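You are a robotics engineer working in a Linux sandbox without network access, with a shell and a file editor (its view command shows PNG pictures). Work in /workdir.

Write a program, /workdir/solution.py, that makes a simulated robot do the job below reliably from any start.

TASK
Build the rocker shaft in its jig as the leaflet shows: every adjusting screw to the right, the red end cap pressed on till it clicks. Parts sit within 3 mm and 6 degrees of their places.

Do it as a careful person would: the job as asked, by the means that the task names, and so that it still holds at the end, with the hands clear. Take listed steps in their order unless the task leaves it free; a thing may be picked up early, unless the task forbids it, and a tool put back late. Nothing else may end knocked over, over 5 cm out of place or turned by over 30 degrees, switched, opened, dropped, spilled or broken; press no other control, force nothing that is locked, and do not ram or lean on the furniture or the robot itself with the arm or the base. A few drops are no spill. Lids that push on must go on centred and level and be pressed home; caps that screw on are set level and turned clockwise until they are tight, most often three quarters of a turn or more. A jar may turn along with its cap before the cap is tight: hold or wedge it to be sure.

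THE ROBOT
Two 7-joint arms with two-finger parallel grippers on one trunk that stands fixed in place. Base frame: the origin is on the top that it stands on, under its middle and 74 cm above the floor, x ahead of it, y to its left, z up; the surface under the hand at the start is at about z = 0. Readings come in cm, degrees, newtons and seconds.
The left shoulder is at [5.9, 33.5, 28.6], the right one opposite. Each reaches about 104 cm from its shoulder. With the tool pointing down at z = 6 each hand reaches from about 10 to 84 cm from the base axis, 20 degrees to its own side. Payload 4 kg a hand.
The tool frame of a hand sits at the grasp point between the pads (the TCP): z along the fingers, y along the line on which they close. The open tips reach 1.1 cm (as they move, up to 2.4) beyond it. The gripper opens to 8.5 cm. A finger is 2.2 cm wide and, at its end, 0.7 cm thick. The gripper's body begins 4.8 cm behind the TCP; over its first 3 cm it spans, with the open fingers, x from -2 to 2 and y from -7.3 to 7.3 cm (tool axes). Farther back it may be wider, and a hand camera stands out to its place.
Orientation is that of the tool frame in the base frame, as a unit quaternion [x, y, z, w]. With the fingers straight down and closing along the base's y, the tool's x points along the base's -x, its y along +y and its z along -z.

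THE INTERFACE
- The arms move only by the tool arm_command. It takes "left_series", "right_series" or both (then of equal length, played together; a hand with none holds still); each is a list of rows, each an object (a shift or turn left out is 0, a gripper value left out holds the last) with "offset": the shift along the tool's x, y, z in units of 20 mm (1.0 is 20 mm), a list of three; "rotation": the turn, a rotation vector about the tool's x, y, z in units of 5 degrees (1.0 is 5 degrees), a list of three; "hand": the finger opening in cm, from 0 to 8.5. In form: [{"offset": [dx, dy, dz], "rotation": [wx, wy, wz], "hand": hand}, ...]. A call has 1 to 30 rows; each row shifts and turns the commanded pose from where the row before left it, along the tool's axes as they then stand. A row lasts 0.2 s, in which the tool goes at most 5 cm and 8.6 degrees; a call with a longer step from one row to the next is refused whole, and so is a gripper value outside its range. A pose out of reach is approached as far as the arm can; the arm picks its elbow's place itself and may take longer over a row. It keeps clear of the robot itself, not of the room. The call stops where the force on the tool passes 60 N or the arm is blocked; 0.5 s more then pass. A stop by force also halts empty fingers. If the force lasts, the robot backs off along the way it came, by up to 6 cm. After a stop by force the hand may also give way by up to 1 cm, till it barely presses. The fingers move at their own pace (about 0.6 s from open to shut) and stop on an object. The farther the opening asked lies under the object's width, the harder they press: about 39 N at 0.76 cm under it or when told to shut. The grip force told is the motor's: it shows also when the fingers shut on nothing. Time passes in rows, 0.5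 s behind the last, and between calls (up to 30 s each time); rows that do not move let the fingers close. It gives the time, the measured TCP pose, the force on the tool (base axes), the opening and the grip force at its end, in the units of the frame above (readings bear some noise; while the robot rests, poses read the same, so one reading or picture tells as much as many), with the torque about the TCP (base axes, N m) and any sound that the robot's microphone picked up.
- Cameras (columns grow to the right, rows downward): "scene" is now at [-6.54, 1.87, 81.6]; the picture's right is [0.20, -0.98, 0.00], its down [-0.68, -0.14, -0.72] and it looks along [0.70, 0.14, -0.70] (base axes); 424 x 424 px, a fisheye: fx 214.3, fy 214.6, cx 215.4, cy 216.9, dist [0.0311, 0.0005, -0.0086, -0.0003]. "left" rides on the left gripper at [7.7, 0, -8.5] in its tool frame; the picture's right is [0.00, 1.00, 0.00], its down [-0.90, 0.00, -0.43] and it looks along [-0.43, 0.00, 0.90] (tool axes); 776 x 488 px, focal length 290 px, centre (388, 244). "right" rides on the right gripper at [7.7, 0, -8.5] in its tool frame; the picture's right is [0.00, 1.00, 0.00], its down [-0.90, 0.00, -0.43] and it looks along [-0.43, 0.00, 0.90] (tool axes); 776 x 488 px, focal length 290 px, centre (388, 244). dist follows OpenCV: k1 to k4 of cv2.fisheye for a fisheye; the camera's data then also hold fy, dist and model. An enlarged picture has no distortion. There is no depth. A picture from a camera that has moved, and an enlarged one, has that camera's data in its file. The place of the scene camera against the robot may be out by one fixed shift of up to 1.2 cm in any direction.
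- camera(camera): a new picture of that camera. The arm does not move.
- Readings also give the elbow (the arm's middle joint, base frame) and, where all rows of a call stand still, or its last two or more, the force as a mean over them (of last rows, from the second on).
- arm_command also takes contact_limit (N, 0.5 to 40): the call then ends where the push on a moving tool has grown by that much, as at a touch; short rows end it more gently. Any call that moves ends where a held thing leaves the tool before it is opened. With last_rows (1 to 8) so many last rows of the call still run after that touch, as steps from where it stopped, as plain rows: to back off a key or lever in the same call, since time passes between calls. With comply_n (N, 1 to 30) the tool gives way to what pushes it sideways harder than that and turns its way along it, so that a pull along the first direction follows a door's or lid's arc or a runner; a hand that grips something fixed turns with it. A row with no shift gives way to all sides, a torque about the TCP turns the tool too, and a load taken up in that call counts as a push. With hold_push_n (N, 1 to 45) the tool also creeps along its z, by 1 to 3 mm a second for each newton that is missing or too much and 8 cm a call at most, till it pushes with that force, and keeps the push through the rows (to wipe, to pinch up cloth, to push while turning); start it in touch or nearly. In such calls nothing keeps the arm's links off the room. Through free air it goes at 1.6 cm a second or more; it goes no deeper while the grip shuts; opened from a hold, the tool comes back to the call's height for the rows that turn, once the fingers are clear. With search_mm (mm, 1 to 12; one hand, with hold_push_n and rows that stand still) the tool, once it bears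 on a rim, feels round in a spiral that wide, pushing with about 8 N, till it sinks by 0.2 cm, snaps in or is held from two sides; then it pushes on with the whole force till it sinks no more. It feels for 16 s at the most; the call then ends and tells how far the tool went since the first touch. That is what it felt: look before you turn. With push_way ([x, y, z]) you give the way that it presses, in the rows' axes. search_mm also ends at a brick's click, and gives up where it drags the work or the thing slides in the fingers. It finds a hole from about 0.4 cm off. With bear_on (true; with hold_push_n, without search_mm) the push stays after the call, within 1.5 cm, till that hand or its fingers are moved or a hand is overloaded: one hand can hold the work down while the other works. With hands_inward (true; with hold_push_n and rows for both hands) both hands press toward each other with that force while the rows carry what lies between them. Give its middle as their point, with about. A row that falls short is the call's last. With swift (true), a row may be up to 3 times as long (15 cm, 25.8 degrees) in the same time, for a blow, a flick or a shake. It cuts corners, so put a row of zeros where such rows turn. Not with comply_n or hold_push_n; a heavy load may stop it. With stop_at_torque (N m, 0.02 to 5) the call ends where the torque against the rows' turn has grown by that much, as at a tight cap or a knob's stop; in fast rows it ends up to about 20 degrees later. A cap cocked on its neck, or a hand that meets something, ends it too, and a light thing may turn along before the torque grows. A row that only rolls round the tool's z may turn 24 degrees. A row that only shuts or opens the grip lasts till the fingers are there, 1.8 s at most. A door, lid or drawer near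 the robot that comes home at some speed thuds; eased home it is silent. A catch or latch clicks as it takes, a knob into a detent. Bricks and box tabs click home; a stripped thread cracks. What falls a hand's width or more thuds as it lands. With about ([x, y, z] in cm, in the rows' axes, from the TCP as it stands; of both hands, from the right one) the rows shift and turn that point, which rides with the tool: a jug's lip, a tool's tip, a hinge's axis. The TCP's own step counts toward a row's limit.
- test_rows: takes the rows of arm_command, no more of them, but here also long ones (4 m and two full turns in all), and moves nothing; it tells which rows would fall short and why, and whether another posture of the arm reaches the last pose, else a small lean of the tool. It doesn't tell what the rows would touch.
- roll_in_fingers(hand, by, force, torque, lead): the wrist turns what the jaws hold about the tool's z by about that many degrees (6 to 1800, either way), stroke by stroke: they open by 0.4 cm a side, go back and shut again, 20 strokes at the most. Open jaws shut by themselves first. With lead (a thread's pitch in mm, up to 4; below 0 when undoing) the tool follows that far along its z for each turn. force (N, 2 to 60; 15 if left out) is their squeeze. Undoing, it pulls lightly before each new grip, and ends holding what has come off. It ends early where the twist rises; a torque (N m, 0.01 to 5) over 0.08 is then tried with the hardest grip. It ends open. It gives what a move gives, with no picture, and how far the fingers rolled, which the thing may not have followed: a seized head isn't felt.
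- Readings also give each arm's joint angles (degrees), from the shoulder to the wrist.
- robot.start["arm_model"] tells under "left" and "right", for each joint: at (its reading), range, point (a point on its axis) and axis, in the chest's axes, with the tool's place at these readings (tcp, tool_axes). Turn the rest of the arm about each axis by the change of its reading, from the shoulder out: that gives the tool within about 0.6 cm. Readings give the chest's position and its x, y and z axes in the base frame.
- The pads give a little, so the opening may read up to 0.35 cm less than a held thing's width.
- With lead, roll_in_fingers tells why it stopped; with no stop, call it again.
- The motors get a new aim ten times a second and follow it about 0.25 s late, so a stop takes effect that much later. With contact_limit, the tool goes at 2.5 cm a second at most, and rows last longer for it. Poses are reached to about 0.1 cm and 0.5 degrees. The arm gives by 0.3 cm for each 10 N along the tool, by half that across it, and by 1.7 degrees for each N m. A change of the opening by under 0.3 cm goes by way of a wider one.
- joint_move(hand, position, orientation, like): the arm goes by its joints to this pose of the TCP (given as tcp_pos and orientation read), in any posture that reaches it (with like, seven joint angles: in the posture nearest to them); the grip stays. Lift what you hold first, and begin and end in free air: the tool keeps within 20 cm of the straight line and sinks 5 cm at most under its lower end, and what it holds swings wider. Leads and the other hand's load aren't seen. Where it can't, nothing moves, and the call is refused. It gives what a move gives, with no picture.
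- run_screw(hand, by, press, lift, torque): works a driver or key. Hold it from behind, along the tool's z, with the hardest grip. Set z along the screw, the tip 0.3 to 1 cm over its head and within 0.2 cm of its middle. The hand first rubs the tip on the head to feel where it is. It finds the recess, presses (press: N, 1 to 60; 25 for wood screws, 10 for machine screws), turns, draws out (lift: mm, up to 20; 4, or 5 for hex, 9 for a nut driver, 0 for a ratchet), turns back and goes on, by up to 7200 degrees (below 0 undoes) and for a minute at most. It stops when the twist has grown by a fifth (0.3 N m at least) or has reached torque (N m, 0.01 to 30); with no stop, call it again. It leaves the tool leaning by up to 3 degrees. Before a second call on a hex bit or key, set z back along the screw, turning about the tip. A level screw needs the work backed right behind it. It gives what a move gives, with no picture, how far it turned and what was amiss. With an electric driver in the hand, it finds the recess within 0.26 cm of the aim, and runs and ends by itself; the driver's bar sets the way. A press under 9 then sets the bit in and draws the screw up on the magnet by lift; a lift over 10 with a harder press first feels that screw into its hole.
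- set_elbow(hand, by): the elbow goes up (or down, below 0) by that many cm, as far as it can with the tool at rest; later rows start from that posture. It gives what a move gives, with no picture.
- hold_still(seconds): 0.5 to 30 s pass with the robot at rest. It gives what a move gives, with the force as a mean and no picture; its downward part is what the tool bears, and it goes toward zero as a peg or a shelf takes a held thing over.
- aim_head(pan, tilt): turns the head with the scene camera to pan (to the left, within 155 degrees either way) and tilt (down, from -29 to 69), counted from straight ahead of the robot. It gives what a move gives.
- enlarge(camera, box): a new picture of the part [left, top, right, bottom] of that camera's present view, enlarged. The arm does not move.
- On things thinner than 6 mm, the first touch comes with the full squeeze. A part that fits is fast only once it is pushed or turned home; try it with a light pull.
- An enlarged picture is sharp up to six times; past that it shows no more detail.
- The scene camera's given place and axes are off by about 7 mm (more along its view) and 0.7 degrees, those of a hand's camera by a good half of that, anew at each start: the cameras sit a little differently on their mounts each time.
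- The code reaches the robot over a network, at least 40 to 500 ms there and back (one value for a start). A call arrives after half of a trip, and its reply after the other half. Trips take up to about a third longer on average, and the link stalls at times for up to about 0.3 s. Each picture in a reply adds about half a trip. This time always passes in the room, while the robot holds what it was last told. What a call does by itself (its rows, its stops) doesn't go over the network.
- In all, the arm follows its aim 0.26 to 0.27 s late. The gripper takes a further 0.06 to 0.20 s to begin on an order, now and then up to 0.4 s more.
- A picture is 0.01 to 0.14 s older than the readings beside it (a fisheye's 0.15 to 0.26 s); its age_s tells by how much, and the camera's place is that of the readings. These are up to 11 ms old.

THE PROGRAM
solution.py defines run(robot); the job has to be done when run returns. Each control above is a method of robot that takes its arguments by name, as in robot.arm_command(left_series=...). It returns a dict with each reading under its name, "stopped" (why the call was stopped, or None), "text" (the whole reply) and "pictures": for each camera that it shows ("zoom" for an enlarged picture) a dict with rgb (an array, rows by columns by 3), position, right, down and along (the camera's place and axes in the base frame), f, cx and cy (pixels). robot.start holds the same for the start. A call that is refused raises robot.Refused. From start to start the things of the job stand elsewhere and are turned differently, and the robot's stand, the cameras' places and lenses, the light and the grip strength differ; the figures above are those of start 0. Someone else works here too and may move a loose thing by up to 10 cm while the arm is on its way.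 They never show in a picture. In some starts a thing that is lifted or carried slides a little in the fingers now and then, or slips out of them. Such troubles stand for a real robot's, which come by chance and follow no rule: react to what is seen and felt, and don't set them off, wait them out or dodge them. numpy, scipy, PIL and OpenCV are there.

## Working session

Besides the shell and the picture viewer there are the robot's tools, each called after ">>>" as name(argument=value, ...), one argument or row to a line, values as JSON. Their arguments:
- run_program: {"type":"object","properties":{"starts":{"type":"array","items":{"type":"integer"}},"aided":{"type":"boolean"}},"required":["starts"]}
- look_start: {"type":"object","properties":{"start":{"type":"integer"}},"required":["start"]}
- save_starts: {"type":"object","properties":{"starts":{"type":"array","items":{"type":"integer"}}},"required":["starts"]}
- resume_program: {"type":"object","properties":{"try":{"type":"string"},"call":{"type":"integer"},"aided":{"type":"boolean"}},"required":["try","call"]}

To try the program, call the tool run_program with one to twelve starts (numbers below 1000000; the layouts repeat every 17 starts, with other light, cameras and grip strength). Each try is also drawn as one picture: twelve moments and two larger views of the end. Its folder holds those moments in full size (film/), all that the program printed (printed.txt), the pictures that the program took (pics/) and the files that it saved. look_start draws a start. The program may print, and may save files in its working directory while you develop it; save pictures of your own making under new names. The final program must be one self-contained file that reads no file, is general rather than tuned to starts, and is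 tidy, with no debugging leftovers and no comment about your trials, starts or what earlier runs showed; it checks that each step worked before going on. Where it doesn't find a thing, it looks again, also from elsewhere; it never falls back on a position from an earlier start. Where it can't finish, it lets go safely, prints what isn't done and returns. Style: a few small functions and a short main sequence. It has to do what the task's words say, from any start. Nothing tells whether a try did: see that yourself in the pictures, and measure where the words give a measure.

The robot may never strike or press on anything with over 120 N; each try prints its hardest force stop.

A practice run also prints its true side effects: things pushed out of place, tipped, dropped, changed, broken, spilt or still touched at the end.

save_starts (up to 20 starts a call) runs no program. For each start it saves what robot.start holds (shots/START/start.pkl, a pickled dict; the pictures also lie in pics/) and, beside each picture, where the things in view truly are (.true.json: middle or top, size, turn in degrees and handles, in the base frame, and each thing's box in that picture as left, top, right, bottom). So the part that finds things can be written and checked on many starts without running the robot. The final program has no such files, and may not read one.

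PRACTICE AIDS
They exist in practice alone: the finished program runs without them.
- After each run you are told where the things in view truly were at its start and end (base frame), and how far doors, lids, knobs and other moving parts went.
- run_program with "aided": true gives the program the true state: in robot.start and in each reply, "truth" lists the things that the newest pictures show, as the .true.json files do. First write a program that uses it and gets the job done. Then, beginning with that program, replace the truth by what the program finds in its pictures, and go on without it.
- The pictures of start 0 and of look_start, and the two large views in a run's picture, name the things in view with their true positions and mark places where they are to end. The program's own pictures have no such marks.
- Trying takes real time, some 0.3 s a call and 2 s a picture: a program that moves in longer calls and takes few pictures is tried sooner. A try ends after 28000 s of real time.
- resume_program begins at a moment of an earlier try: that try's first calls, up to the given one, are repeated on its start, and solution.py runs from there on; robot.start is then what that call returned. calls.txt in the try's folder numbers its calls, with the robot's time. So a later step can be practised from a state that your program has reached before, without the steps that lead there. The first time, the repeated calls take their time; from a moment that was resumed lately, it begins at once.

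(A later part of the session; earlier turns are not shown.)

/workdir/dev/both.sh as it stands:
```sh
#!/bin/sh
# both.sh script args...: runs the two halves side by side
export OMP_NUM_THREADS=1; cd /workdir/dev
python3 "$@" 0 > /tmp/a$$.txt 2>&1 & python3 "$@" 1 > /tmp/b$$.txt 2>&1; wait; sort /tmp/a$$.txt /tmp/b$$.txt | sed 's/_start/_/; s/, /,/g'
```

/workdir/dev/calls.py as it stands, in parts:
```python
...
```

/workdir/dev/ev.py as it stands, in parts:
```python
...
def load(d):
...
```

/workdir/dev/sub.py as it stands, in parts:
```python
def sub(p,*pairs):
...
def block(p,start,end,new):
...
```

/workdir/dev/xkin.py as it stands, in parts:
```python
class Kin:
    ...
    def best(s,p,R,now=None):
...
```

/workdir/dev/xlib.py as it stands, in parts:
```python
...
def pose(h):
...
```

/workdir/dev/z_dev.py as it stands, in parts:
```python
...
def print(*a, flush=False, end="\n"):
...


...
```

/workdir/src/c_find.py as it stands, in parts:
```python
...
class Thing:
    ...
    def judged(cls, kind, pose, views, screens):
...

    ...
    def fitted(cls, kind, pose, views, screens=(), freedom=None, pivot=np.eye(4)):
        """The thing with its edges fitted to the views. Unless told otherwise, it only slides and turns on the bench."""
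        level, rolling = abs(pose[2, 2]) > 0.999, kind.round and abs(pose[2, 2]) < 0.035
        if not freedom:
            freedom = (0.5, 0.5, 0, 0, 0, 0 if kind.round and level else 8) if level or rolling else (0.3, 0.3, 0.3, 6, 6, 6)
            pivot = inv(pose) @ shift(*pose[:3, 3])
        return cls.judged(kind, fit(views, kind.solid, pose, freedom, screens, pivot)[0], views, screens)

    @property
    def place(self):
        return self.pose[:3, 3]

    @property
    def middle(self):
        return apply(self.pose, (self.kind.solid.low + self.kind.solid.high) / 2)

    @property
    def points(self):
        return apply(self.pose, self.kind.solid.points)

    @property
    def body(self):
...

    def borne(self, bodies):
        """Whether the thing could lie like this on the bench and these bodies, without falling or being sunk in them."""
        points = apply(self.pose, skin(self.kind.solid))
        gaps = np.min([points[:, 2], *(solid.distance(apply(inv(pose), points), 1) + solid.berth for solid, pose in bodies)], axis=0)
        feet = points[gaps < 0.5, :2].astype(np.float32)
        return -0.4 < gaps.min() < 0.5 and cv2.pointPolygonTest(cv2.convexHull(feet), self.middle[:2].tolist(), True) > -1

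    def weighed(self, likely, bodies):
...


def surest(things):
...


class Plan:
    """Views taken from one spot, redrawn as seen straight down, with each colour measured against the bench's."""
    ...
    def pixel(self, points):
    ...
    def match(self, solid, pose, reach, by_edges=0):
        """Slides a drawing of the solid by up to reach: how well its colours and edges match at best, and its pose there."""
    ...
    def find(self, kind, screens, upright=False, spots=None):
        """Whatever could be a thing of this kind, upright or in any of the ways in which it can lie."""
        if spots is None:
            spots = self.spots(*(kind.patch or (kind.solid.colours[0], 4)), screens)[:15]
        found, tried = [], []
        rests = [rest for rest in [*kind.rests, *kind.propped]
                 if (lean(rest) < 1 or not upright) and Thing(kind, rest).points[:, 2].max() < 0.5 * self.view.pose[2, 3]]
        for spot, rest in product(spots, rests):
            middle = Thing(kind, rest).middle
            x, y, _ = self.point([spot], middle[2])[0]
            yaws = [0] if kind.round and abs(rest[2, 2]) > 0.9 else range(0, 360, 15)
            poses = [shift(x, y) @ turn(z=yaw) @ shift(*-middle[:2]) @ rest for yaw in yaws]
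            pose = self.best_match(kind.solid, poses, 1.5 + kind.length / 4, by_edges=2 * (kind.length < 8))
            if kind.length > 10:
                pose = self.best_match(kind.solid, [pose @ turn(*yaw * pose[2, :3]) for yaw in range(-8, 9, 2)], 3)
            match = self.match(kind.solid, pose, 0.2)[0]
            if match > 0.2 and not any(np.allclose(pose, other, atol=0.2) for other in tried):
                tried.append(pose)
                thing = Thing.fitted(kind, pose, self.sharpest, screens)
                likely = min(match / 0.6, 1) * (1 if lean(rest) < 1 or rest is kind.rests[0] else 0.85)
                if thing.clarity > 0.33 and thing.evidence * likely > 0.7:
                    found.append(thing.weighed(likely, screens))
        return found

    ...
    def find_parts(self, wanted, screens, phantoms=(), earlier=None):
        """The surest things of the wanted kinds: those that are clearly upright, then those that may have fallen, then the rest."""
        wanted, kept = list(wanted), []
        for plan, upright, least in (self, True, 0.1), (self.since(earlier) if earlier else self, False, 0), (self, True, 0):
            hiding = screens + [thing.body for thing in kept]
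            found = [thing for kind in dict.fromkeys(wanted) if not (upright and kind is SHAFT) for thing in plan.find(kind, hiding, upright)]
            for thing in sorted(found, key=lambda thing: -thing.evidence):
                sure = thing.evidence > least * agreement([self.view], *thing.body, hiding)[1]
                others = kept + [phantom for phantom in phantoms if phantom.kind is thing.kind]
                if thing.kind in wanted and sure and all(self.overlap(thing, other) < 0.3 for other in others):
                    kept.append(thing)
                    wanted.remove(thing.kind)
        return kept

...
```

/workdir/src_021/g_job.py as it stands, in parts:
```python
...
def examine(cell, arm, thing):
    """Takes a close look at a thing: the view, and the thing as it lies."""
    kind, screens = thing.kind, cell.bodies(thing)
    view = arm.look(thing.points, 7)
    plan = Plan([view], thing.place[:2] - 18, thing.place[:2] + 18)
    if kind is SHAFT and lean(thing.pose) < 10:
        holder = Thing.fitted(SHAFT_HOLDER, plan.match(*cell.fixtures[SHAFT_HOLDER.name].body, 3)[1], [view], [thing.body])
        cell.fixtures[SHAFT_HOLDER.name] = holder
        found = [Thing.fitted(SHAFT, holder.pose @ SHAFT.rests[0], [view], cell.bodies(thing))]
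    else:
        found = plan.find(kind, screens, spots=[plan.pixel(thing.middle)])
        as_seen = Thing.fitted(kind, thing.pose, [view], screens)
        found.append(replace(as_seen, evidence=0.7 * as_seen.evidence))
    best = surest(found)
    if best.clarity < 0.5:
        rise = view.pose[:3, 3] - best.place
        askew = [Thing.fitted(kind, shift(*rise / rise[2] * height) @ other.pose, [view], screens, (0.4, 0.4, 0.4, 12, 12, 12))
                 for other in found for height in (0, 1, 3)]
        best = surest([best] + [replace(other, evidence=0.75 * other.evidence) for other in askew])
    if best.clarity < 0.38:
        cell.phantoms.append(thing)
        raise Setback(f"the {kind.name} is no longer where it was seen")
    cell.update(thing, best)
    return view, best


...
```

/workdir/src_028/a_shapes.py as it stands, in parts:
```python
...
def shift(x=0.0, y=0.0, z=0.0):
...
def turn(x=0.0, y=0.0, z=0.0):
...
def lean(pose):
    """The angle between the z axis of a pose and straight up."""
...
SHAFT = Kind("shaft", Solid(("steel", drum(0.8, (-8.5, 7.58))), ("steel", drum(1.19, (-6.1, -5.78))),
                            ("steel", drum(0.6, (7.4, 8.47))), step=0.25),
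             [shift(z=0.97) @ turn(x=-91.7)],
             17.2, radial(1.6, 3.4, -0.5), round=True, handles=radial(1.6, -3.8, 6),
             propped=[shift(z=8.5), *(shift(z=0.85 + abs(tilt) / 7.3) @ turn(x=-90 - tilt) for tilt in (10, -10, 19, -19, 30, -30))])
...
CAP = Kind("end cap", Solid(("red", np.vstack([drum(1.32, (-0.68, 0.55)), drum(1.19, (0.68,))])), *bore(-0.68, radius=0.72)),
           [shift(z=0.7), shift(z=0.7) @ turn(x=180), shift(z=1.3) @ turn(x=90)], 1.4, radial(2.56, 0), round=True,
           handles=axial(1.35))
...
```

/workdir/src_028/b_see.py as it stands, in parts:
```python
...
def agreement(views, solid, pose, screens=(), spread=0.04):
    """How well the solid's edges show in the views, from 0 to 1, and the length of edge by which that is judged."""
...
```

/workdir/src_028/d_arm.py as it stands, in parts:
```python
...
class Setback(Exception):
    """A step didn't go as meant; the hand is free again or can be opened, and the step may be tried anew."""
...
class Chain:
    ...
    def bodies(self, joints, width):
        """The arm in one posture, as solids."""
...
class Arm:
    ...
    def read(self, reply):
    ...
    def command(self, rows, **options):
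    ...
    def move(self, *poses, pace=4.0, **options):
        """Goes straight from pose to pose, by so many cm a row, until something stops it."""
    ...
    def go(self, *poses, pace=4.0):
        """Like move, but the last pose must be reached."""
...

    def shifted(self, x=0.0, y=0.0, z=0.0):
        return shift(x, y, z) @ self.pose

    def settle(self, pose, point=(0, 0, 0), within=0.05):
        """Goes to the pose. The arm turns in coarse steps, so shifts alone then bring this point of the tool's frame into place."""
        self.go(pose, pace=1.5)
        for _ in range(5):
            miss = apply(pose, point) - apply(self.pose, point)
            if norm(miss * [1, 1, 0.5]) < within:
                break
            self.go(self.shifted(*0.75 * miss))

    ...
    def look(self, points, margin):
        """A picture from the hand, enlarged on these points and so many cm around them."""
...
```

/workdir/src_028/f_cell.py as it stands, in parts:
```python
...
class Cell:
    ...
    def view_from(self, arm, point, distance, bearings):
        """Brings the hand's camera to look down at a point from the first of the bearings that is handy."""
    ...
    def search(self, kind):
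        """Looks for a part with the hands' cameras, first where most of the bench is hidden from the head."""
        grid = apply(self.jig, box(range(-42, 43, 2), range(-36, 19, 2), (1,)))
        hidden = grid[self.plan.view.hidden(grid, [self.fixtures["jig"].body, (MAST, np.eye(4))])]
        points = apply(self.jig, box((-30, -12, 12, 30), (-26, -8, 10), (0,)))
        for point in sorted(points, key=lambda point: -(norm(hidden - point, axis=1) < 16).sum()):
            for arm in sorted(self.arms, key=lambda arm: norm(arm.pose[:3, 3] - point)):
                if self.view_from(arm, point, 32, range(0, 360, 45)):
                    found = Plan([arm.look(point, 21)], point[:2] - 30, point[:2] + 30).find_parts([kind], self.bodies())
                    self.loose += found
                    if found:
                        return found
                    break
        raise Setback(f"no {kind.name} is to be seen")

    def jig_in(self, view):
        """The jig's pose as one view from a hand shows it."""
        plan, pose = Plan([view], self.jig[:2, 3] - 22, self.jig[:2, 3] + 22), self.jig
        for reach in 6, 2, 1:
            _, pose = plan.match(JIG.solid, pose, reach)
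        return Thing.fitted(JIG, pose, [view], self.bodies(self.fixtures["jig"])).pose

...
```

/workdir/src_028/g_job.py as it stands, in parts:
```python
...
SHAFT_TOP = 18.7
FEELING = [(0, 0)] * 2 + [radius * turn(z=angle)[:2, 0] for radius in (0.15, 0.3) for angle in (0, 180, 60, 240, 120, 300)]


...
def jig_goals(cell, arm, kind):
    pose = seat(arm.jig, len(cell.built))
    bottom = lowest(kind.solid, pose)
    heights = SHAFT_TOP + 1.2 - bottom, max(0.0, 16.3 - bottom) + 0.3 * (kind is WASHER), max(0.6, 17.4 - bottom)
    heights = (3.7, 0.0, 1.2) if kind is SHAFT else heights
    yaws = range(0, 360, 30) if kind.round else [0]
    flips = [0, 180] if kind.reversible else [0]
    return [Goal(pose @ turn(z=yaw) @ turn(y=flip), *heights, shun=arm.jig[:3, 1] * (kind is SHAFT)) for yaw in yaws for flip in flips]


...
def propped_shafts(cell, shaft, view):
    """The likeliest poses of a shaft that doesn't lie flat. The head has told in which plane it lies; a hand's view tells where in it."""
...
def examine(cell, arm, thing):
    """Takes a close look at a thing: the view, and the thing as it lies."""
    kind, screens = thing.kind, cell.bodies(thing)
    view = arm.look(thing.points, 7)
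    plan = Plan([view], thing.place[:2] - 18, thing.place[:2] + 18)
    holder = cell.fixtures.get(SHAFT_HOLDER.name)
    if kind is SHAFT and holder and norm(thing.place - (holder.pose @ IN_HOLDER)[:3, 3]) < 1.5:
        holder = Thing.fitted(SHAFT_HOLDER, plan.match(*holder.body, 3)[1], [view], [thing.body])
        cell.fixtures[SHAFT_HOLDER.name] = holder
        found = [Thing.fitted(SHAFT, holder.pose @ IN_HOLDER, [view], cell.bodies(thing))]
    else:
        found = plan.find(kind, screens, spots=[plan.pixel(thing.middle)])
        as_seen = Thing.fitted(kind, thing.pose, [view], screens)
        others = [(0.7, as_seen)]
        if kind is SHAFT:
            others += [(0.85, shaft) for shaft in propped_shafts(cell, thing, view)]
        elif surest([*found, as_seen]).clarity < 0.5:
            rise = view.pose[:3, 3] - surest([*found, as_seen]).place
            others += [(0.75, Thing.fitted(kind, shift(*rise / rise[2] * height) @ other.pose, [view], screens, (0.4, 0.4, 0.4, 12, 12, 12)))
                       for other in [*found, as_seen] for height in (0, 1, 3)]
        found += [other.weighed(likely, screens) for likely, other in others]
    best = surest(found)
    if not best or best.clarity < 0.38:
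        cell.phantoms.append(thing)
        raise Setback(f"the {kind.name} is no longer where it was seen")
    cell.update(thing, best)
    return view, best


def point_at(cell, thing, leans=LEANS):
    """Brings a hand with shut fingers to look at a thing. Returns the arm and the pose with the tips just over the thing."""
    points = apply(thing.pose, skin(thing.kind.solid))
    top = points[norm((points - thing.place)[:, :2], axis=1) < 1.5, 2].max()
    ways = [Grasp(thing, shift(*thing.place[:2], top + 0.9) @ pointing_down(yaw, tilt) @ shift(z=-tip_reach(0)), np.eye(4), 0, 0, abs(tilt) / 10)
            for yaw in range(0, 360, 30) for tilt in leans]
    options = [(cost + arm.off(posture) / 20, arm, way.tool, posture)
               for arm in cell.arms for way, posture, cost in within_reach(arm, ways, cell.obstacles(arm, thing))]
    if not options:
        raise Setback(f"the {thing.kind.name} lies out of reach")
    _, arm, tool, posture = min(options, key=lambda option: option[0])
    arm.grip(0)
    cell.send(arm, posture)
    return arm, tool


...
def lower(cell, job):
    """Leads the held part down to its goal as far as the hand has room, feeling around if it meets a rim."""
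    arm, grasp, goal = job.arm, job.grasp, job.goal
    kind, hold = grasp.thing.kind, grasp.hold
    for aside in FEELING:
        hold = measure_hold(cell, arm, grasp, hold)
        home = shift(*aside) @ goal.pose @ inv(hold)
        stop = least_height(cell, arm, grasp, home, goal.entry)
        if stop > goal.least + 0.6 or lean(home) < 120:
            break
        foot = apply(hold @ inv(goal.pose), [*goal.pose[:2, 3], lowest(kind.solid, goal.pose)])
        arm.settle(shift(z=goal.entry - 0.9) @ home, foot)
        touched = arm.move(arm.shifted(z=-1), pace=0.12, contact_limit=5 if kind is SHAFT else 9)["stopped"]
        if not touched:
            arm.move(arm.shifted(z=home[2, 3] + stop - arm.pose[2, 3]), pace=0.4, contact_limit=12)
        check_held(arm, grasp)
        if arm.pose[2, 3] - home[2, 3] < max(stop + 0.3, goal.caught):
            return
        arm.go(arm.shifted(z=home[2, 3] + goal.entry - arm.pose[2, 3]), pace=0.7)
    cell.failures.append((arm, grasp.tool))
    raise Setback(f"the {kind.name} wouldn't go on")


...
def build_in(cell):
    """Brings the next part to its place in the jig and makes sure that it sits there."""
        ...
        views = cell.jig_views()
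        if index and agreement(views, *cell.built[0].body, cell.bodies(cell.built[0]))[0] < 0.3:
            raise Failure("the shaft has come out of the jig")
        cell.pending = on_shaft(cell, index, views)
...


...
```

View /workdir/view/a.png

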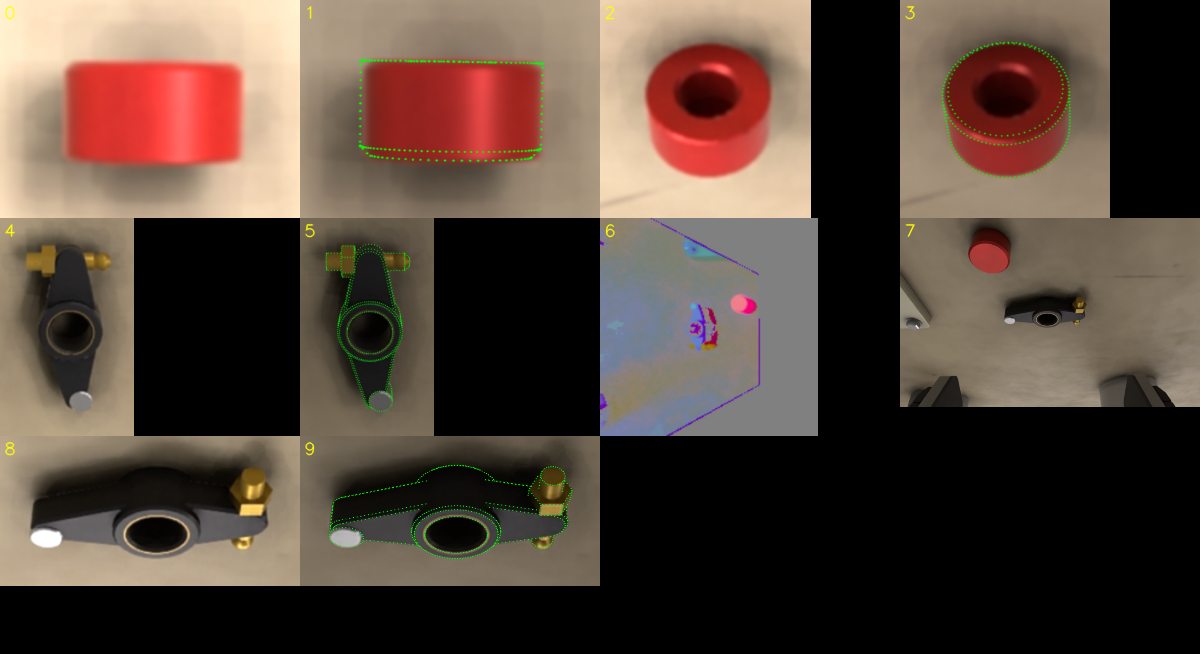

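```bash
cd /workdir && tail -22 runs/027_start97/dev.txt | sed 's/  */ /g' | cut -c1-210; python3 dev/calls.py 027_start97 905 945 | cut -c1-140 | tail -42
```

```text
[899 1556s] survey ['jig', 'wall', 'leaflet', 'bin', 'shaft holder', 'washer holder'] end[ 28 -16 1] (2.1)
[899 1556s] choose_job l cost 0.7 lean 0>0 w2.56 z6 q[ 66 40 0 83 0 57 -96] (1.0)
[903 1569s] examine end cap [ 27.63 -15.71 0.7 0. 0. ] c0.65 TRUE [27.6, -15.7, 0.7] 161.0 0 (0.2)
[903 1569s] choose_job l cost 0.7 lean 0>0 w2.56 z6 q[ 66 40 0 83 0 57 -96] (0.3)
[911 1579s] take w2.6 (0.1)
[914 1584s] measure_hold w2.6 d[-0.07 0.01 0.15] rot[-0.28 -0.09 -0. ] part [31.11 4.03 20.51 -0.09 0.36] TRUE [31.1, 4.1, 20.5] 160.0 0 (0.1)
[918 1589s] arm_command STOP stopped in row 9 (left hand): the force on the tool changed by as much as was asked; the commanded pose now li 
[920 1590s] measure_hold w2.55 d[-0.06 -0.01 0.15] rot[ 0.23 -2.83 -0.01] part [31.17 3.9 20.75 0.36 3.07] TRUE [31.2, 3.9, 20.8] 160.0 3 (0.1)
[927 1599s] arm_command STOP stopped in row 9 (left hand): the force on the tool changed by as much as was asked; the commanded pose now li 
[929 1600s] measure_hold w2.55 d[-0.03 0.03 0.16] rot[ 0.3 -2.76 -0.01] part [31.29 3.93 20.68 0.53 0.26] TRUE [31.3, 3.9, 20.7] 160.0 0 (0.1)
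[931 1603s] arm_command STOP stopped in row 9 (left hand): the force on the tool changed by as much as was asked; the commanded pose now li 
[933 1605s] measure_hold w2.55 d[-0.03 0. 0.15] rot[ 0.43 -3.28 -0.01] part [31.07 3.99 20.48 -0.08 0.77] TRUE [31.0, 4.0, 20.5] 159.0 2 (0.1)
[936 1609s] arm_command STOP stopped in row 9 (left hand): the force on the tool changed by as much as was asked; the commanded pose now li 
[938 1611s] measure_hold w2.55 d[-0.09 -0. 0.14] rot[ 0.54 -3.69 -0.01] part [30.99 3.94 20.5 0.54 0.35] TRUE [31.0, 4.0, 20.5] 159.0 1 (0.1)
[943 1617s] arm_command STOP stopped in row 9 (left hand): the force on the tool changed by as much as was asked; the commanded pose now li 
[943 1617s] lower tcp [31.07 4.02 21.15] (0.6)
[947 1620s] on_shaft NO end cap [ 31.2 4. 18.93 -89.82 0.1 ] c0.40 TRUE [31.1, 4.1, 19.0] 155.0 17 dz 0.43 dyaw 0.0 each [0.47, 0.33] (0.2)
[947 1620s] >>> Setback: the end cap doesn't sit in its place.
[957 1631s] survey ['jig', 'wall', 'leaflet', 'bin', 'shaft holder', 'washer holder'] (2.1)
[961 1640s] agreement shaft 0.09 4.4 (0.0)
[961 1640s] >>> Not done: the shaft has come out of the jig. Not built in: end cap.
[965 1649s] END
905 arm_c l 4  1572.2 [27.59, -15.73, 6.07] y-60.1 l0.2 F [0.6, -0.4, 0.6] w 3.83 0.1 
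906 enlarge 
907 arm_c l 1  1573.3 [27.72, -15.81, 5.29] y-60.1 l0.2 F [0.8, 0.1, 0.3] w 3.83 0.1 
908 arm_c l 1  1575.0 [27.67, -15.58, 5.13] y-60.1 l0.2 F [0.6, 0.3, 0.2] w 3.83 0.1 
909 arm_c l 1  1575.9 [27.56, -15.74, 5.16] y-60.1 l0.2 F [-0.1, 0.1, 0.5] w 3.83 0.0 
910 arm_c l 7 6 1577.9 [27.63, -15.63, 2.77] y-60.1 l0.3 F [-0.2, -0.7, 0.5] w 3.83 0.0 
911 arm_c l 1  1579.2 [27.62, -15.63, 2.77] y-59.6 l0.3 F [0.0, 0.1, 0.3] w 2.6 31.1 
912 arm_c l 3  1580.5 [27.62, -15.67, 5.76] y-59.6 l0.3 F [-0.5, -1.0, 0.0] w 2.6 31.3 
913 arm_c l 15  1584.1 [31.16, 4.07, 22.59] y-60.1 l0.2 F [0.1, 0.0, 0.4] w 2.6 31.2 
914 enlarge 
915 arm_c l 1  1585.3 [31.12, 3.89, 21.73] y-59.6 l0.3 F [0.1, -0.2, -0.1] w 2.6 31.7 
916 arm_c l 1  1586.2 [31.11, 4.02, 21.74] y-59.6 l0.3 F [0.4, -0.1, 0.2] w 2.6 31.5 
917 arm_c l 1  1587.0 [31.11, 4.0, 21.74] y-59.6 l0.3 F [0.6, 0.3, -0.5] w 2.6 31.5 
918 arm_c l 9 9 1589.4 [31.18, 3.96, 21.28] y-59.6 l0.3 F [-0.5, 0.5, 0.3] w 2.55 32.1 stopped in row 9 (left hand): the force on the too
919 arm_c l 2  1590.4 [31.24, 3.92, 22.82] y-59.6 l0.2 F [-0.1, 0.3, 0.0] w 2.55 31.6 
920 enlarge 
921 arm_c l 1  1591.6 [31.06, 4.0, 21.66] y-59.5 l3.0 F [-0.5, 0.3, 0.3] w 2.55 31.4 
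922 arm_c l 1  1592.5 [30.94, 3.88, 21.77] y-59.6 l3.0 F [0.0, -0.1, -0.1] w 2.55 31.8 
923 arm_c l 1  1593.3 [31.05, 3.88, 21.76] y-59.5 l3.0 F [0.1, 0.5, -0.2] w 2.55 31.4 
924 arm_c l 1  1594.2 [31.06, 4.0, 21.76] y-59.5 l3.0 F [0.1, -0.1, 0.1] w 2.55 32.3 
925 arm_c l 1  1595.1 [31.05, 3.99, 21.76] y-59.6 l3.0 F [-0.1, -0.6, -1.4] w 2.55 32.1 
926 arm_c l 1  1595.9 [31.05, 3.87, 21.76] y-59.6 l3.0 F [0.0, 0.2, -0.4] w 2.55 32.0 
927 arm_c l 9 9 1598.6 [31.09, 3.84, 21.29] y-59.6 l3.0 F [-0.3, 0.4, 0.8] w 2.55 31.8 stopped in row 9 (left hand): the force on the too
928 arm_c l 2  1599.7 [31.2, 3.93, 22.76] y-59.5 l3.0 F [0.1, -0.2, 0.5] w 2.55 32.1 
929 enlarge 
930 arm_c l 1  1600.8 [31.15, 3.97, 21.74] y-60.0 l2.5 F [-0.1, 0.2, 0.2] w 2.55 31.5 
931 arm_c l 9 9 1603.3 [31.05, 3.91, 21.24] y-60.1 l2.5 F [0.0, 1.1, 0.4] w 2.55 31.8 stopped in row 9 (left hand): the force on the too
932 arm_c l 3  1604.6 [31.01, 3.96, 22.56] y-60.1 l2.6 F [-0.1, 0.1, 0.1] w 2.55 32.1 
933 enlarge 
934 arm_c l 1  1605.8 [30.75, 3.97, 21.75] y-59.6 l3.8 F [0.6, 0.3, 0.3] w 2.55 32.1 
935 arm_c l 1  1606.6 [30.89, 3.91, 21.75] y-59.5 l3.8 F [1.2, 0.3, -0.3] w 2.55 31.9 
936 arm_c l 9 9 1609.3 [30.96, 3.79, 21.24] y-59.5 l3.8 F [0.2, 0.9, 0.6] w 2.55 31.5 stopped in row 9 (left hand): the force on the too
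937 arm_c l 3  1610.6 [30.95, 3.92, 22.56] y-59.5 l3.8 F [0.7, -0.3, 0.3] w 2.55 31.7 
938 enlarge 
939 arm_c l 1  1611.8 [31.19, 4.09, 21.89] y-60.0 l3.5 F [-0.3, 0.7, -0.3] w 2.55 31.8 
940 arm_c l 1  1612.6 [31.04, 4.08, 21.74] y-60.0 l3.5 F [-0.2, 0.5, -0.2] w 2.55 32.0 
941 arm_c l 1  1613.5 [31.17, 3.99, 21.72] y-60.0 l3.5 F [0.7, 0.0, 0.0] w 2.55 32.0 
942 arm_c l 1  1614.3 [31.14, 4.09, 21.7] y-60.0 l3.5 F [-0.1, 0.0, -0.6] w 2.55 32.0 
943 arm_c l 9 9 1617.1 [31.07, 4.02, 21.15] y-60.0 l3.5 F [0.5, 1.2, 1.0] w 2.55 31.8 stopped in row 9 (left hand): the force on the too
944 arm_c l 4  1618.8 [31.06, 4.12, 21.15] y-60.0 l3.5 F [-0.3, -0.7, -0.1] w 3.09 0.0 
945 arm_c l 3  1620.0 [31.06, 4.18, 26.64] y-60.0 l3.4 F [-0.7, 0.2, -0.3] w 3.09 0.0 
```

```bash
cd /workdir/dev && cat > q6.py <<'E'
import pickle,glob,re,numpy as np
for d in sorted(glob.glob('/workdir/runs/02[0-7]*')+glob.glob('/workdir/runs/019*')):
    try: L=pickle.load(open(d+'/log.pkl','rb')); ls=open(d+'/dev.txt').read().split('\n')
    except: continue
    ix=[k for k,l in enumerate(ls) if 'examine end cap' in l]
    if not ix: continue
    out=[]
    for l in ls[ix[-1]:]:
        m=re.match(r'\[(\d+) \d+s\] (\S+) (.*)',l)
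        if not m: continue
        i=int(m[1])
        if m[2]=='arm_command' and L[i][0]=='arm_command':
            tr=L[i][2].get('truth') or []; c=[x for x in tr if x['name']=='end cap']; s=[x for x in tr if x['name']=='rocker shaft']
            out.append(f"{'snap' if 'snap' in l else 'stop'}{L[i][1].get('contact_limit')} {c and (c[0]['centre'],c[0]['tilt'])}"+(f" sh{s[0]['centre']}/{s[0]['tilt']}" if s and len(out)==0 else ''))
        if m[2]=='on_shaft' and 'end cap' in l: out.append('seen '+l.split('TRUE')[1].split('dz')[0] if 'TRUE' in l else 'seen')
    print(d[-11:],' | '.join(out).replace(', ',',')[:330])
E
python3 q6.py
```

```text
/019_start0 snap30 ([31.1,3.9,18.5],1) sh[31.0,4.0,10.1]/1 | seen  [31.0,4.0,18.5] -115.0 0 
019_start17 snap30 ([31.1,3.9,18.5],1) sh[31.0,4.0,10.1]/1 | seen  [31.0,4.0,18.5] -111.0 0 
019_start36 snap30 ([31.1,3.8,18.5],1) sh[31.0,3.9,10.1]/1 | seen  [31.0,4.0,18.5] 166.0 0 
/019_start4 stop9 ([26.4,-17.5,19.4],0) sh[26.2,-17.7,10.1]/0 | snap30 ([26.2,-17.6,18.5],0) | seen  [26.2,-17.7,18.5] -175.0 0 
020_start52 stop9 ([30.9,-6.0,19.2],0) sh[31.0,-6.0,10.1]/0 | stop9 ([31.0,-5.9,19.2],3) | stop9 ([31.0,-5.9,19.2],1) | stop9 ([31.1,-5.6,19.3],13) | stop9 ([30.8,-6.0,19.1],0) | snap30 ([31.0,-5.9,18.5],0) | seen  [31.0,-6.0,18.5] -108.0 0 
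020_start54 stop9 ([26.0,8.9,19.2],1) sh[26.0,9.0,10.1]/0 | stop9 ([26.2,9.0,19.3],0) | snap30 ([26.0,8.8,18.5],1) | seen  [26.0,9.0,18.5] -17.0 0 
020_start57 snap30 ([31.1,-1.1,18.5],1) sh[31.0,-1.1,10.1]/1 | seen  [31.0,-1.0,18.5] 146.0 0 
020_start58 stop9 ([31.1,-5.8,19.3],0) sh[31.0,-6.0,10.1]/0 | snap30 ([31.1,-5.9,18.5],0) | seen  [31.0,-6.0,18.5] -82.0 0 
020_start59 snap30 ([31.1,-1.0,18.5],0) sh[31.0,-1.0,10.1]/0 | seen  [31.0,-1.0,18.5] -89.0 0 
020_start60 snap30 ([31.1,4.0,18.5],0) sh[31.0,4.0,10.1]/0 | seen  [31.0,4.0,18.5] -118.0 0 
020_start61 snap30 ([31.0,3.9,18.5],0) sh[31.0,4.0,10.1]/0 | seen  [31.0,4.0,18.5] 164.0 0 
021_start56 snap30 ([33.3,-17.6,18.5],0) sh[33.2,-17.6,10.1]/0 | seen  [33.2,-17.7,18.5] -120.0 0 
021_start62 snap30 ([31.0,3.9,18.5],0) sh[31.0,3.9,10.1]/0 | seen  [31.0,4.0,18.5] -107.0 0 
021_start63 stop9 ([31.1,4.0,19.3],0) sh[31.0,4.0,10.1]/0 | snap30 ([31.0,3.9,18.5],0) | seen  [31.0,4.0,18.5] 90.0 0 
021_start64 snap30 ([31.0,3.8,18.5],1) sh[31.0,3.9,10.1]/1 | seen  [31.0,4.0,18.5] 73.0 0 
021_start65 snap30 ([31.1,-6.2,18.5],1) sh[31.0,-6.1,10.1]/1 | seen  [31.0,-6.0,18.5] -65.0 0 
021_start66 snap30 ([31.1,4.0,18.5],0) sh[31.0,4.0,10.1]/0 | seen  [31.0,4.0,18.5] -119.0 0 
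021_start67 seen  [26.1,-10.6,18.6] -64.0 0 
022_start67 seen  [26.2,-10.6,18.6] -72.0 0  | snap28 ([26.2,-10.6,18.5],0) | seen  [26.2,-10.6,18.5] -72.0 0 
022_start72 seen  [26.2,-17.7,18.6] -174.0 0  | snap28 ([26.2,-17.7,18.5],0) | seen  [26.2,-17.7,18.5] -174.0 0 
022_start73 stop9 ([33.3,-17.6,19.2],1) sh[33.2,-17.7,10.1]/0 | seen  [33.2,-17.7,18.6] -119.0 0  | snap28 ([33.2,-17.7,18.5],0) | seen  [33.2,-17.7,18.5] -119.0 0 
023_start69 snap12 ([31.1,-6.0,18.5],0) sh[31.0,-6.0,10.1]/0 | seen  [31.0,-6.0,18.5] -107.0 0 
024_start70 seen  [31.0,4.0,18.6] 166.0 0  | snap28 ([31.0,4.0,18.5],0) | seen  [31.0,4.0,18.5] 166.0 0 
027_start97 stop9 ([31.1,3.9,19.3],3) sh[31.0,4.0,10.1]/0 | stop9 ([31.1,3.9,19.3],1) | stop9 ([31.1,3.9,19.2],2) | stop9 ([31.0,3.8,19.2],1) | stop9 ([31.1,4.0,19.1],7) | seen  [31.1,4.1,19.0] 155.0 17 
```

```bash
cd /workdir && grep -h "agreement" runs/02*/dev.txt | awk '{print $5, $6}' | sort -k2 -n | awk '{printf "%s/%s ",$1,$2}' | cut -c1-900; echo; grep -n "end cap" runs/020_start58/dev.txt | cut -c1-100 | tail -3; tail -12 runs/020_start58/dev.txt | cut -c1-150 | head -8; n=$(grep "STOP" runs/020_start58/dev.txt | tail -2 | head -1 | sed 's/\[\([0-9]*\) .*/\1/'); python3 dev/calls.py 020_start58 $((n-5)) $((n+1)) | cut -c1-120; sed -n "$((n-2)),$((n+2))p" runs/020_start58/calls.txt | cut -c1-150
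```

```text
0.70/3.6 0.09/4.4 0.65/4.4 0.69/7.9 0.77/8.0 0.55/8.5 0.52/9.4 0.58/9.8 0.57/9.9 0.66/10.9 0.64/11.3 0.65/11.4 0.63/12.0 0.60/12.2 0.63/12.5 0.54/13.0 0.58/13.0 0.62/14.4 0.63/14.5 0.60/14.7 0.65/15.4 0.59/15.6 0.61/15.8 0.60/16.0 0.67/16.0 0.61/16.3 0.63/16.9 0.67/17.0 0.60/17.2 0.68/17.4 0.69/17.5 0.68/17.6 0.70/17.7 0.54/17.8 0.65/18.1 0.54/18.4 0.65/18.8 0.62/19.0 0.64/19.0 0.68/19.0 0.57/20.4 0.65/21.9 0.62/22.6 0.64/22.7 0.63/22.9 

77:[293 525s] examine end cap [ 35.3  -22.71   0.7    0.     0.  ] c0.56 TRUE [35.4, -22.6, 0.7] -84
85:[317 553s] on_shaft YES end cap [ 30.98  -6.07  18.55 -90.19   0.18] c0.62 TRUE [31.0, -6.0, 18.5
[302 536s] measure_hold w2.58 d[ 0.06  0.11 -0.16] rot[ 0.18 -0.83 -0.  ] part [30.75 -6.24 20.78 -0.13  0.99] TRUE [30.9, -6.2, 20.9] -84.0 1 (0.1)
[304 540s] arm_command STOP stopped in row 9 (right hand): the force on the tool changed by as much as was asked; the commanded pose now l 
[306 541s] measure_hold w2.58 d[ 0.02  0.1  -0.16] rot[ 0.19 -0.79 -0.  ] part [31.08 -5.91 20.47 -0.03  0.2 ] TRUE [31.2, -5.8, 20.5] -84.0 0 (0.1)
[313 550s] arm_command STOP None ['heard: snap']
[313 550s] lower tcp [31.04 -5.85 20.08] (0.3)
[317 553s] on_shaft YES end cap [ 30.98  -6.07  18.55 -90.19   0.18] c0.62 TRUE [31.0, -6.0, 18.5] -82.0 0 dz 0.05 dyaw 0.0 each [0.61, 0.63] (0.2)
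[323 568s] on_shaft YES inlet rocker [ 30.98  -6.03   5.56 -89.42   0.15] c0.57 TRUE [30.9, -5.5, 5.5] -90.0 0 dz 0.06 dyaw 0.8 each [0.47, 0.4] (0.9)
[323 568s] on_shaft YES exhaust rocker [ 30.98  -6.04   9.12 -89.72   0.26] c0.62 TRUE [30.9, -5.8, 9.1] -90.0 0 dz 0.02 dyaw 0.5 each [0.56, 0.41] (0
299 arm_c r 1  531.7 [35.24, -22.63, 2.45] y-135.0 l0.5 F [-0.5, -0.1, 0.1] w 2.58 36.7 
300 arm_c r 4  533.1 [35.4, -22.69, 5.4] y-135.2 l0.5 F [0.5, 0.0, -0.9] w 2.58 36.6 
301 arm_c r 13  536.3 [30.8, -6.12, 22.55] y-135.1 l0.3 F [0.5, 0.1, -0.1] w 2.58 37.6 
302 enlarge 
303 arm_c r 1  537.4 [30.94, -5.88, 21.49] y-135.0 l0.6 F [-0.8, 0.1, 0.2] w 2.58 37.2 
304 arm_c r 9 9 540.0 [31.1, -5.76, 21.04] y-135.0 l0.6 F [-0.2, -0.9, 0.8] w 2.58 36.5 stopped in row 9 (right hand): t
305 arm_c r 2  541.0 [31.12, -5.81, 22.24] y-135.0 l0.6 F [0.1, -0.1, -0.3] w 2.58 36.8 
302 536.4 s enlarge
303 537.4 s arm_command
304 540.0 s arm_command
305 541.0 s arm_command
306 541.1 s enlarge
```

```bash
cd /workdir && cp solution.py /tmp/keep.py && cat src/a_shapes.py src/b_see.py src/c_find.py src/d_arm.py > solution.py && cat >> solution.py <<'E'

def run(robot):
    arm = Arm.__new__(Arm); arm.robot, arm.side, arm.heard_click = robot, "right", False
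    arm.read(robot.start); home = shift(-0.02, -0.08) @ arm.pose
    def say(tag, r):
        t = r.get("truth") or []; t = t["things"] if isinstance(t, dict) else t
        print(tag, round(r["time_s"]), arm.pose[:3, 3].round(2), [(x["centre"], x["tilt"]) for x in t if x["name"] in ("end cap", "rocker shaft")], r["right_force"], str(r["stopped"])[:160])
    for off in (0.2, 0), (0, -0.25), (-0.2, 0.2), (0.3, 0.1), (0, 0):
        arm.settle(shift(*off) @ home)
        r = arm.move(arm.shifted(z=-1), pace=0.12, contact_limit=3); say(f"{off} down", r)
        if r["stopped"]:
            r = arm.command([{}] * 2, hold_push_n=8, search_mm=4, push_way=(-arm.pose[2, :3]).tolist()); say("   search", r)
            if off == (0.2, 0): print(r["text"][:600])
        arm.go(arm.shifted(z=1.3), pace=0.5)
E
python3 -m py_compile solution.py
```

```text
(no output)
```

>>> resume_program(
  try="020_start58",
  call=303,
  aided=true,
)

```text
start 58: the program ran to its end; ended at 599 s after 33 calls; force stops 0; side effects: rk end is still touched; picture: runs/029_start58/film.png
truly, at the start (base frame, cm): rocker shaft middle [38.9, 13.8, 9.1], turned -65.0 degrees; thrust washer middle [45.8, -20.6, 1.8], turned -93.0 degrees; inlet rocker middle [37.6, 33.6, 0.8], turned 13.0 degrees; rocker pedestal middle [27.8, 25.6, 1.0], turned -100.0 degrees; exhaust rocker middle [19.3, -18.3, 0.8], turned 133.0 degrees; inlet rocker middle [19.1, -1.9, 0.8], turned 135.0 degrees; rocker pedestal middle [40.2, -39.2, 1.0], turned 29.0 degrees; exhaust rocker middle [21.8, -34.4, 0.8], turned 62.0 degrees; thrust washer middle [45.5, -26.2, 1.8], turned -93.0 degrees; end cap middle [35.4, -22.6, 0.7], turned -84.0 degrees; shaft holder middle [38.9, 13.8,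 1.5], turned -65.0 degrees; leaflet middle [65.9, -20.9, 13.3], turned -96.0 degrees; washer holder middle [45.6, -23.4, 1.1], turned -93.0 degrees
truly, at the end (base frame, cm): rocker shaft middle [30.9, -5.8, 11.5], turned -54.0 degrees; thrust washer middle [30.9, -6.0, 5.9], turned -86.0 degrees; inlet rocker middle [30.7, -5.3, 14.3], turned -88.0 degrees; rocker pedestal middle [31.7, -5.9, 8.7], turned -88.0 degrees; exhaust rocker middle [30.8, -5.6, 10.5], turned -88.0 degrees; inlet rocker middle [30.8, -5.4, 6.9], turned -86.0 degrees; rocker pedestal middle [31.6, -5.8, 16.1], turned -88.0 degrees; exhaust rocker middle [30.7, -5.5, 17.9], turned -89.0 degrees; thrust washer middle [30.8, -5.8, 18.9], turned -94.0 degrees; end cap middle [30.8, -5.7, 19.9], turned -78.0 degrees; shaft holder middle [38.9, 13.8, 1.5], turned -65.0 degrees; washer holder middle [45.5, -23.4, 1.1], turned -94.0 degrees; leaflet middle [65.9, -20.9, 13.3], turned -96.0 degrees
(0.2, 0) down 544 [31.08 -5.88 21.  ] [([31.0, -6.0, 10.1], 0), ([31.1, -5.9, 19.3], 0)] [-0.4, -0.5, 0.4] stopped in row 8 (right hand): the force on the tool changed by as much as was asked; the commanded pose now lies on the row's line, as far along as the tool go
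   search 548 [31.   -5.91 20.23] [([31.0, -6.0, 10.1], 0), ([31.0, -6.0, 18.5], 0)] [0.2, 0.5, 0.0] stopped in row 2 (right hand): it sank and bears again, or is held from two sides; the commanded pose is now the measured one
time_s: 547.6
left_tcp_pos: [19.52, 56.36, 46.0]
left_orientation: [0.867, 0.499, 0.001, 0.002]
left_force: [-0.1, -0.9, -0.4]
left_mean force: [0.03, 0.09, 0.05]
left_moment: [0.0, 0.01, 0.03]
left_width: 3.11
left_grasp_force: 0.0
left_joint angles: [-56.7, -5.2, 3.3, 83.4, 0.1, 101.9, 0.1]
left_elbow: [3.49, 30.2, 70.55]
right_tcp_pos: [31.0, -5.91, 20.23]
right_orientation: [0.922, -0.386, 0.007, 0.004]
right_force: [0.2, 0.5, 0.0]
right_mean force: [-0.84, -0.68, 5.78]
right_moment: [-0.01, -0.02, -0.04]
right_width: 2.56
right_grasp_force: 37.0
right_joint angles: [7.5, 24.7, -55.0, 108.
(0, -0.25) down 556 [30.88 -6.21 20.55] [([31.0, -6.1, 10.4], 1), ([30.9, -6.3, 18.8], 1)] [0.8, 0.8, -8.4] None
(-0.2, 0.2) down 561 [30.71 -5.69 20.58] [([30.9, -5.9, 10.4], 1), ([30.8, -5.7, 18.8], 1)] [0.9, 0.5, -9.0] None
(0.3, 0.1) down 568 [31.21 -6.02 21.46] [([31.0, -6.0, 10.1], 0), ([31.3, -6.0, 19.7], 0)] [-0.2, -0.3, -0.4] stopped in row 5 (right hand): the force on the tool changed by as much as was asked; the commanded pose now lies on the row's line, as far along as the tool go
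   search 584 [30.75 -5.81 22.65] [([31.0, -6.0, 10.1], 0), ([30.8, -5.8, 20.9], 0)] [-0.7, 0.3, -0.4] None
(0, 0) down 590 [30.97 -5.95 20.92] [([31.0, -6.0, 10.1], 0), ([31.0, -6.0, 19.2], 1)] [-0.4, 1.0, -1.0] stopped in row 8 (right hand): the force on the tool changed by as much as was asked; the commanded pose now lies on the row's line, as far along as the tool go
   search 597 [30.83 -5.71 20.29] [([30.9, -5.9, 10.1], 1), ([30.8, -5.7, 18.5], 1)] [-0.3, -0.2, -2.4] stopped in row 2 (right hand): it sank and bears again, or is held from two sides; the commanded pose is now the measured one
```

```bash
cd /workdir/dev && cat > q7.py <<'E'
import pickle,glob,re,numpy as np,collections
R=collections.defaultdict(list)
for d in sorted(glob.glob('/workdir/runs/02[0-7]*')+glob.glob('/workdir/runs/019*')):
    try: L=pickle.load(open(d+'/log.pkl','rb')); ls=open(d+'/dev.txt').read().split('\n')
    except: continue
    kind=None; seq=''; final=True
    for l in ls:
        m=re.match(r'\[(\d+) \d+s\] (\S+) (.*)',l)
        if not m: continue
        i=int(m[1])
        if m[2]=='examine': kind=m[3].split(' [')[0]
        if m[2]=='choose_job': final='SETDOWN' not in l
        if m[2]=='take': seq=''
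        if m[2]=='measure_hold': seq+='m'
        if m[2]=='arm_command' and 'changed by' in l and seq: seq+={5:'t',9:'t',12:'T'}.get(L[i][1].get('contact_limit'),'')
        if (m[2]=='lower' or 'go on' in l) and final: R[kind].append(seq+('' if m[2]=='lower' else '!'))
for k,v in R.items(): print(k,dict(collections.Counter(v)))
E
python3 q7.py
cd /workdir && python3 - <<'E'
s=open('solution.py').read()
i=s.index("    for off in (0.2, 0)")
s=s[:i]+'''    for off in [(0.3, 0.1)]:
        arm.settle(shift(*off) @ home)
        r = arm.move(arm.shifted(z=-1), pace=0.12, contact_limit=5); say(f"{off} down", r)
        r = arm.command([{}] * 2, hold_push_n=8, search_mm=5, push_way=(-arm.pose[2, :3]).tolist()); say("   search", r)
        print([l for l in r["text"].split("\\n") if not re.match("left|right|chest|head|time|truth", l)][:4])
'''
open('solution.py','w').write(s)
E
```

```text
shaft {'m': 35, 'mT': 3, 'mtm': 1}
washer {'m': 53}
inlet rocker {'m': 57}
pedestal {'m': 51, 'mT': 2}
exhaust rocker {'m': 53}
spacer {'m': 28}
end cap {'m': 14, 'mm': 3, 'mtm': 4, 'mtmtmmtmtmt': 1, 'mmtmtm': 1, 'mtmtmtmtmt': 1}
```

>>> resume_program(
  try="020_start58",
  call=303,
  aided=true,
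)

```text
start 58: the program ran to its end; ended at 547 s after 6 calls; force stops 0; side effects: rk end is still touched; picture: runs/030_start58/film.png
truly, at the start (base frame, cm): rocker shaft middle [38.9, 13.8, 9.1], turned -65.0 degrees; thrust washer middle [45.8, -20.6, 1.8], turned -93.0 degrees; inlet rocker middle [37.6, 33.6, 0.8], turned 13.0 degrees; rocker pedestal middle [27.8, 25.6, 1.0], turned -100.0 degrees; exhaust rocker middle [19.3, -18.3, 0.8], turned 133.0 degrees; inlet rocker middle [19.1, -1.9, 0.8], turned 135.0 degrees; rocker pedestal middle [40.2, -39.2, 1.0], turned 29.0 degrees; exhaust rocker middle [21.8, -34.4, 0.8], turned 62.0 degrees; thrust washer middle [45.5, -26.2, 1.8], turned -93.0 degrees; end cap middle [35.4, -22.6, 0.7], turned -84.0 degrees; shaft holder middle [38.9, 13.8, 1.5], turned -65.0 degrees; leaflet middle [65.9, -20.9, 13.3], turned -96.0 degrees; washer holder middle [45.6, -23.4, 1.1], turned -93.0 degrees
truly, at the end (base frame, cm): inlet rocker middle [31.0, -5.4, 12.9], turned -90.0 degrees; rocker pedestal middle [31.8, -6.0, 7.3], turned -90.0 degrees; exhaust rocker middle [31.0, -5.7, 9.1], turned -90.0 degrees; inlet rocker middle [30.9, -5.5, 5.5], turned -90.0 degrees; rocker pedestal middle [31.8, -5.9, 14.7], turned -90.0 degrees; exhaust rocker middle [31.0, -5.7, 16.5], turned -90.0 degrees; thrust washer middle [31.1, -5.9, 17.5], turned -94.0 degrees; end cap middle [31.1, -6.0, 18.5], turned -83.0 degrees; shaft holder middle [38.9, 13.8, 1.5], turned -65.0 degrees; washer holder middle [45.5, -23.4, 1.1], turned -94.0 degrees; leaflet middle [65.9, -20.9, 13.3], turned -96.0 degrees
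(0.3, 0.1) down 543 [31.14 -5.89 21.01] [([31.0, -6.0, 10.1], 0), ([31.2, -6.0, 19.3], 0)] [-1.1, 0.1, -0.2] stopped in row 7 (right hand): the force on the tool changed by as much as was asked; the commanded pose now lies on the row's line, as far along as the tool go
   search 547 [31.03 -5.92 20.24] [([31.0, -6.0, 10.1], 0), ([31.1, -6.0, 18.5], 0)] [-0.9, -0.6, -0.5] stopped in row 2 (right hand): it sank and bears again, or is held from two sides; the commanded pose is now the measured one
['the right tool went since the first touch: [-0.15, -0.07, -0.75]', 'heard: snap', 'stopped in row 2 (right hand): it sank and bears again, or is held from two sides; the commanded pose is now the measured one']
```

```bash
cd /workdir/dev && python3 - <<'E'
from sub import *
sub('src/g_job.py',
("""FEELING = [(0, 0)] * 2 + [radius * turn(z=angle)[:2, 0] for radius in (0.15, 0.3) for angle in (0, 180, 60, 240, 120, 300)]
""",""),
("max(0.6, 17.4 - bottom)","max(0.3, 17.4 - bottom)"),
("""    for aside in FEELING:
""","""    for _ in range(5):
"""),
("home = shift(*aside) @ goal.pose @ inv(hold)","home = goal.pose @ inv(hold)"),
("""        touched = arm.move(arm.shifted(z=-1), pace=0.12, contact_limit=5 if kind is SHAFT else 9)["stopped"]
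        if not touched:
            arm.move(arm.shifted(z=home[2, 3] + stop - arm.pose[2, 3]), pace=0.4, contact_limit=12)
""","""        if not arm.move(arm.shifted(z=-1), pace=0.12, contact_limit=5 if kind in (SHAFT, CAP) else 9)["stopped"]:
            arm.move(arm.shifted(z=home[2, 3] + stop - arm.pose[2, 3]), pace=0.4, contact_limit=12)
        elif goal.final:
            arm.command([{}, {}], hold_push_n=8, search_mm=5, push_way=arm.down)
"""),
("push_way=(-arm.pose[2, :3]).tolist())","push_way=arm.down)"),
("""    if not options:
        raise Setback(f"the {thing.kind.name} lies out of reach")""","""    if not options:
        cell.phantoms.append(thing)
        raise Setback(f"the {thing.kind.name} lies out of reach")"""),
("""        if index and agreement(views, *cell.built[0].body, cell.bodies(cell.built[0]))[0] < 0.3:
            raise""","""        if index and Thing.judged(SHAFT, cell.built[0].pose, views, cell.bodies(cell.built[0])).evidence < -1.5:
            raise"""))
block('src/g_job.py',"""        found = plan.find(kind, screens, spots=[plan.pixel(thing.middle)])""","""    best = surest(found)
    if not best""","""        flips = (0,) if kind.reversible or kind is SHAFT else (0, 180)
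        found = [Thing.fitted(kind, other.pose @ turn(x=flip), [view], screens)
                 for other in [thing, *plan.find(kind, screens, spots=[plan.pixel(thing.middle)])] for flip in flips]
        if kind is SHAFT:
            found += propped_shafts(cell, thing, view)
        elif surest(found).clarity < 0.5 or not surest(found).borne(screens):
            rise = view.pose[:3, 3] - surest(found).place
            found += [Thing.fitted(kind, shift(*rise / rise[2] * height) @ other.pose, [view], screens, (0.4, 0.4, 0.4, 12, 12, 12))
                      for other in found for height in (0, 1, 3)]
        found = [other.weighed(1 if other.lies_plainly else 0.85, screens) for other in found]
""")
sub('src/g_job.py',("    if not best or best.clarity < 0.38:","    if best.clarity < 0.38:"))
sub('src/d_arm.py',("""    def shifted(self""","""    @property
    def down(self):
        return (-self.pose[2, :3]).tolist()

    def shifted(self"""))
sub('src/c_find.py',
("""    def borne(self""","""    @property
    def lies_plainly(self):
        \"\"\"Whether the thing is upright, or else lies in the likeliest way.\"\"\"
        return min(lean(self.pose), abs(lean(self.pose) - lean(self.kind.rests[0]))) < 0.01

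    def borne(self"""),
("if match > 0.2 and","if match > 0.1 and"),
("(1 if lean(rest) < 1 or rest is kind.rests[0] else 0.85)","(1 if thing.lies_plainly else 0.85)"),
("""                sure = thing.evidence > least * agreement([self.view], *thing.body, hiding)[1]
""","""                sure = thing.evidence > least * agreement([self.view], *thing.body, hiding)[1] and (thing.borne(hiding) or not upright)
"""))
block('src/f_cell.py',"""        for point in sorted(points""","""    def jig_in""","""        found = []
        for point in sorted(points, key=lambda point: -(norm(hidden - point, axis=1) < 16).sum()):
            arms = sorted(self.arms, key=lambda arm: norm(arm.pose[:3, 3] - point))
            if arm := next((arm for arm in arms if self.view_from(arm, point, 32, range(0, 360, 45))), None):
                found += Plan([arm.look(point, 21)], point[:2] - 30, point[:2] + 30).find_parts([kind], self.bodies(), self.phantoms)
            if found and surest(found).clarity > 0.48 and surest(found).evidence > kind.length:
                break
        if not found:
            raise Setback(f"no {kind.name} is to be seen")
        self.loose.append(surest(found))
        return self.loose[-1:]

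""")
E
sed -i 's/_wrap(.agreement.*//' z_dev.py
time ./both.sh ev.py e > ../view/e_new.txt; grep -c " ok " ../view/e_new.txt; grep -v " ok " ../view/e_new.txt; grep "027_9[67]\|024_74" ../view/e_new.txt | grep " ok "
```

```text
Still running in the background as job /tmp/bash_jobs.1000/eb8c03589696 (pid 9319).
```

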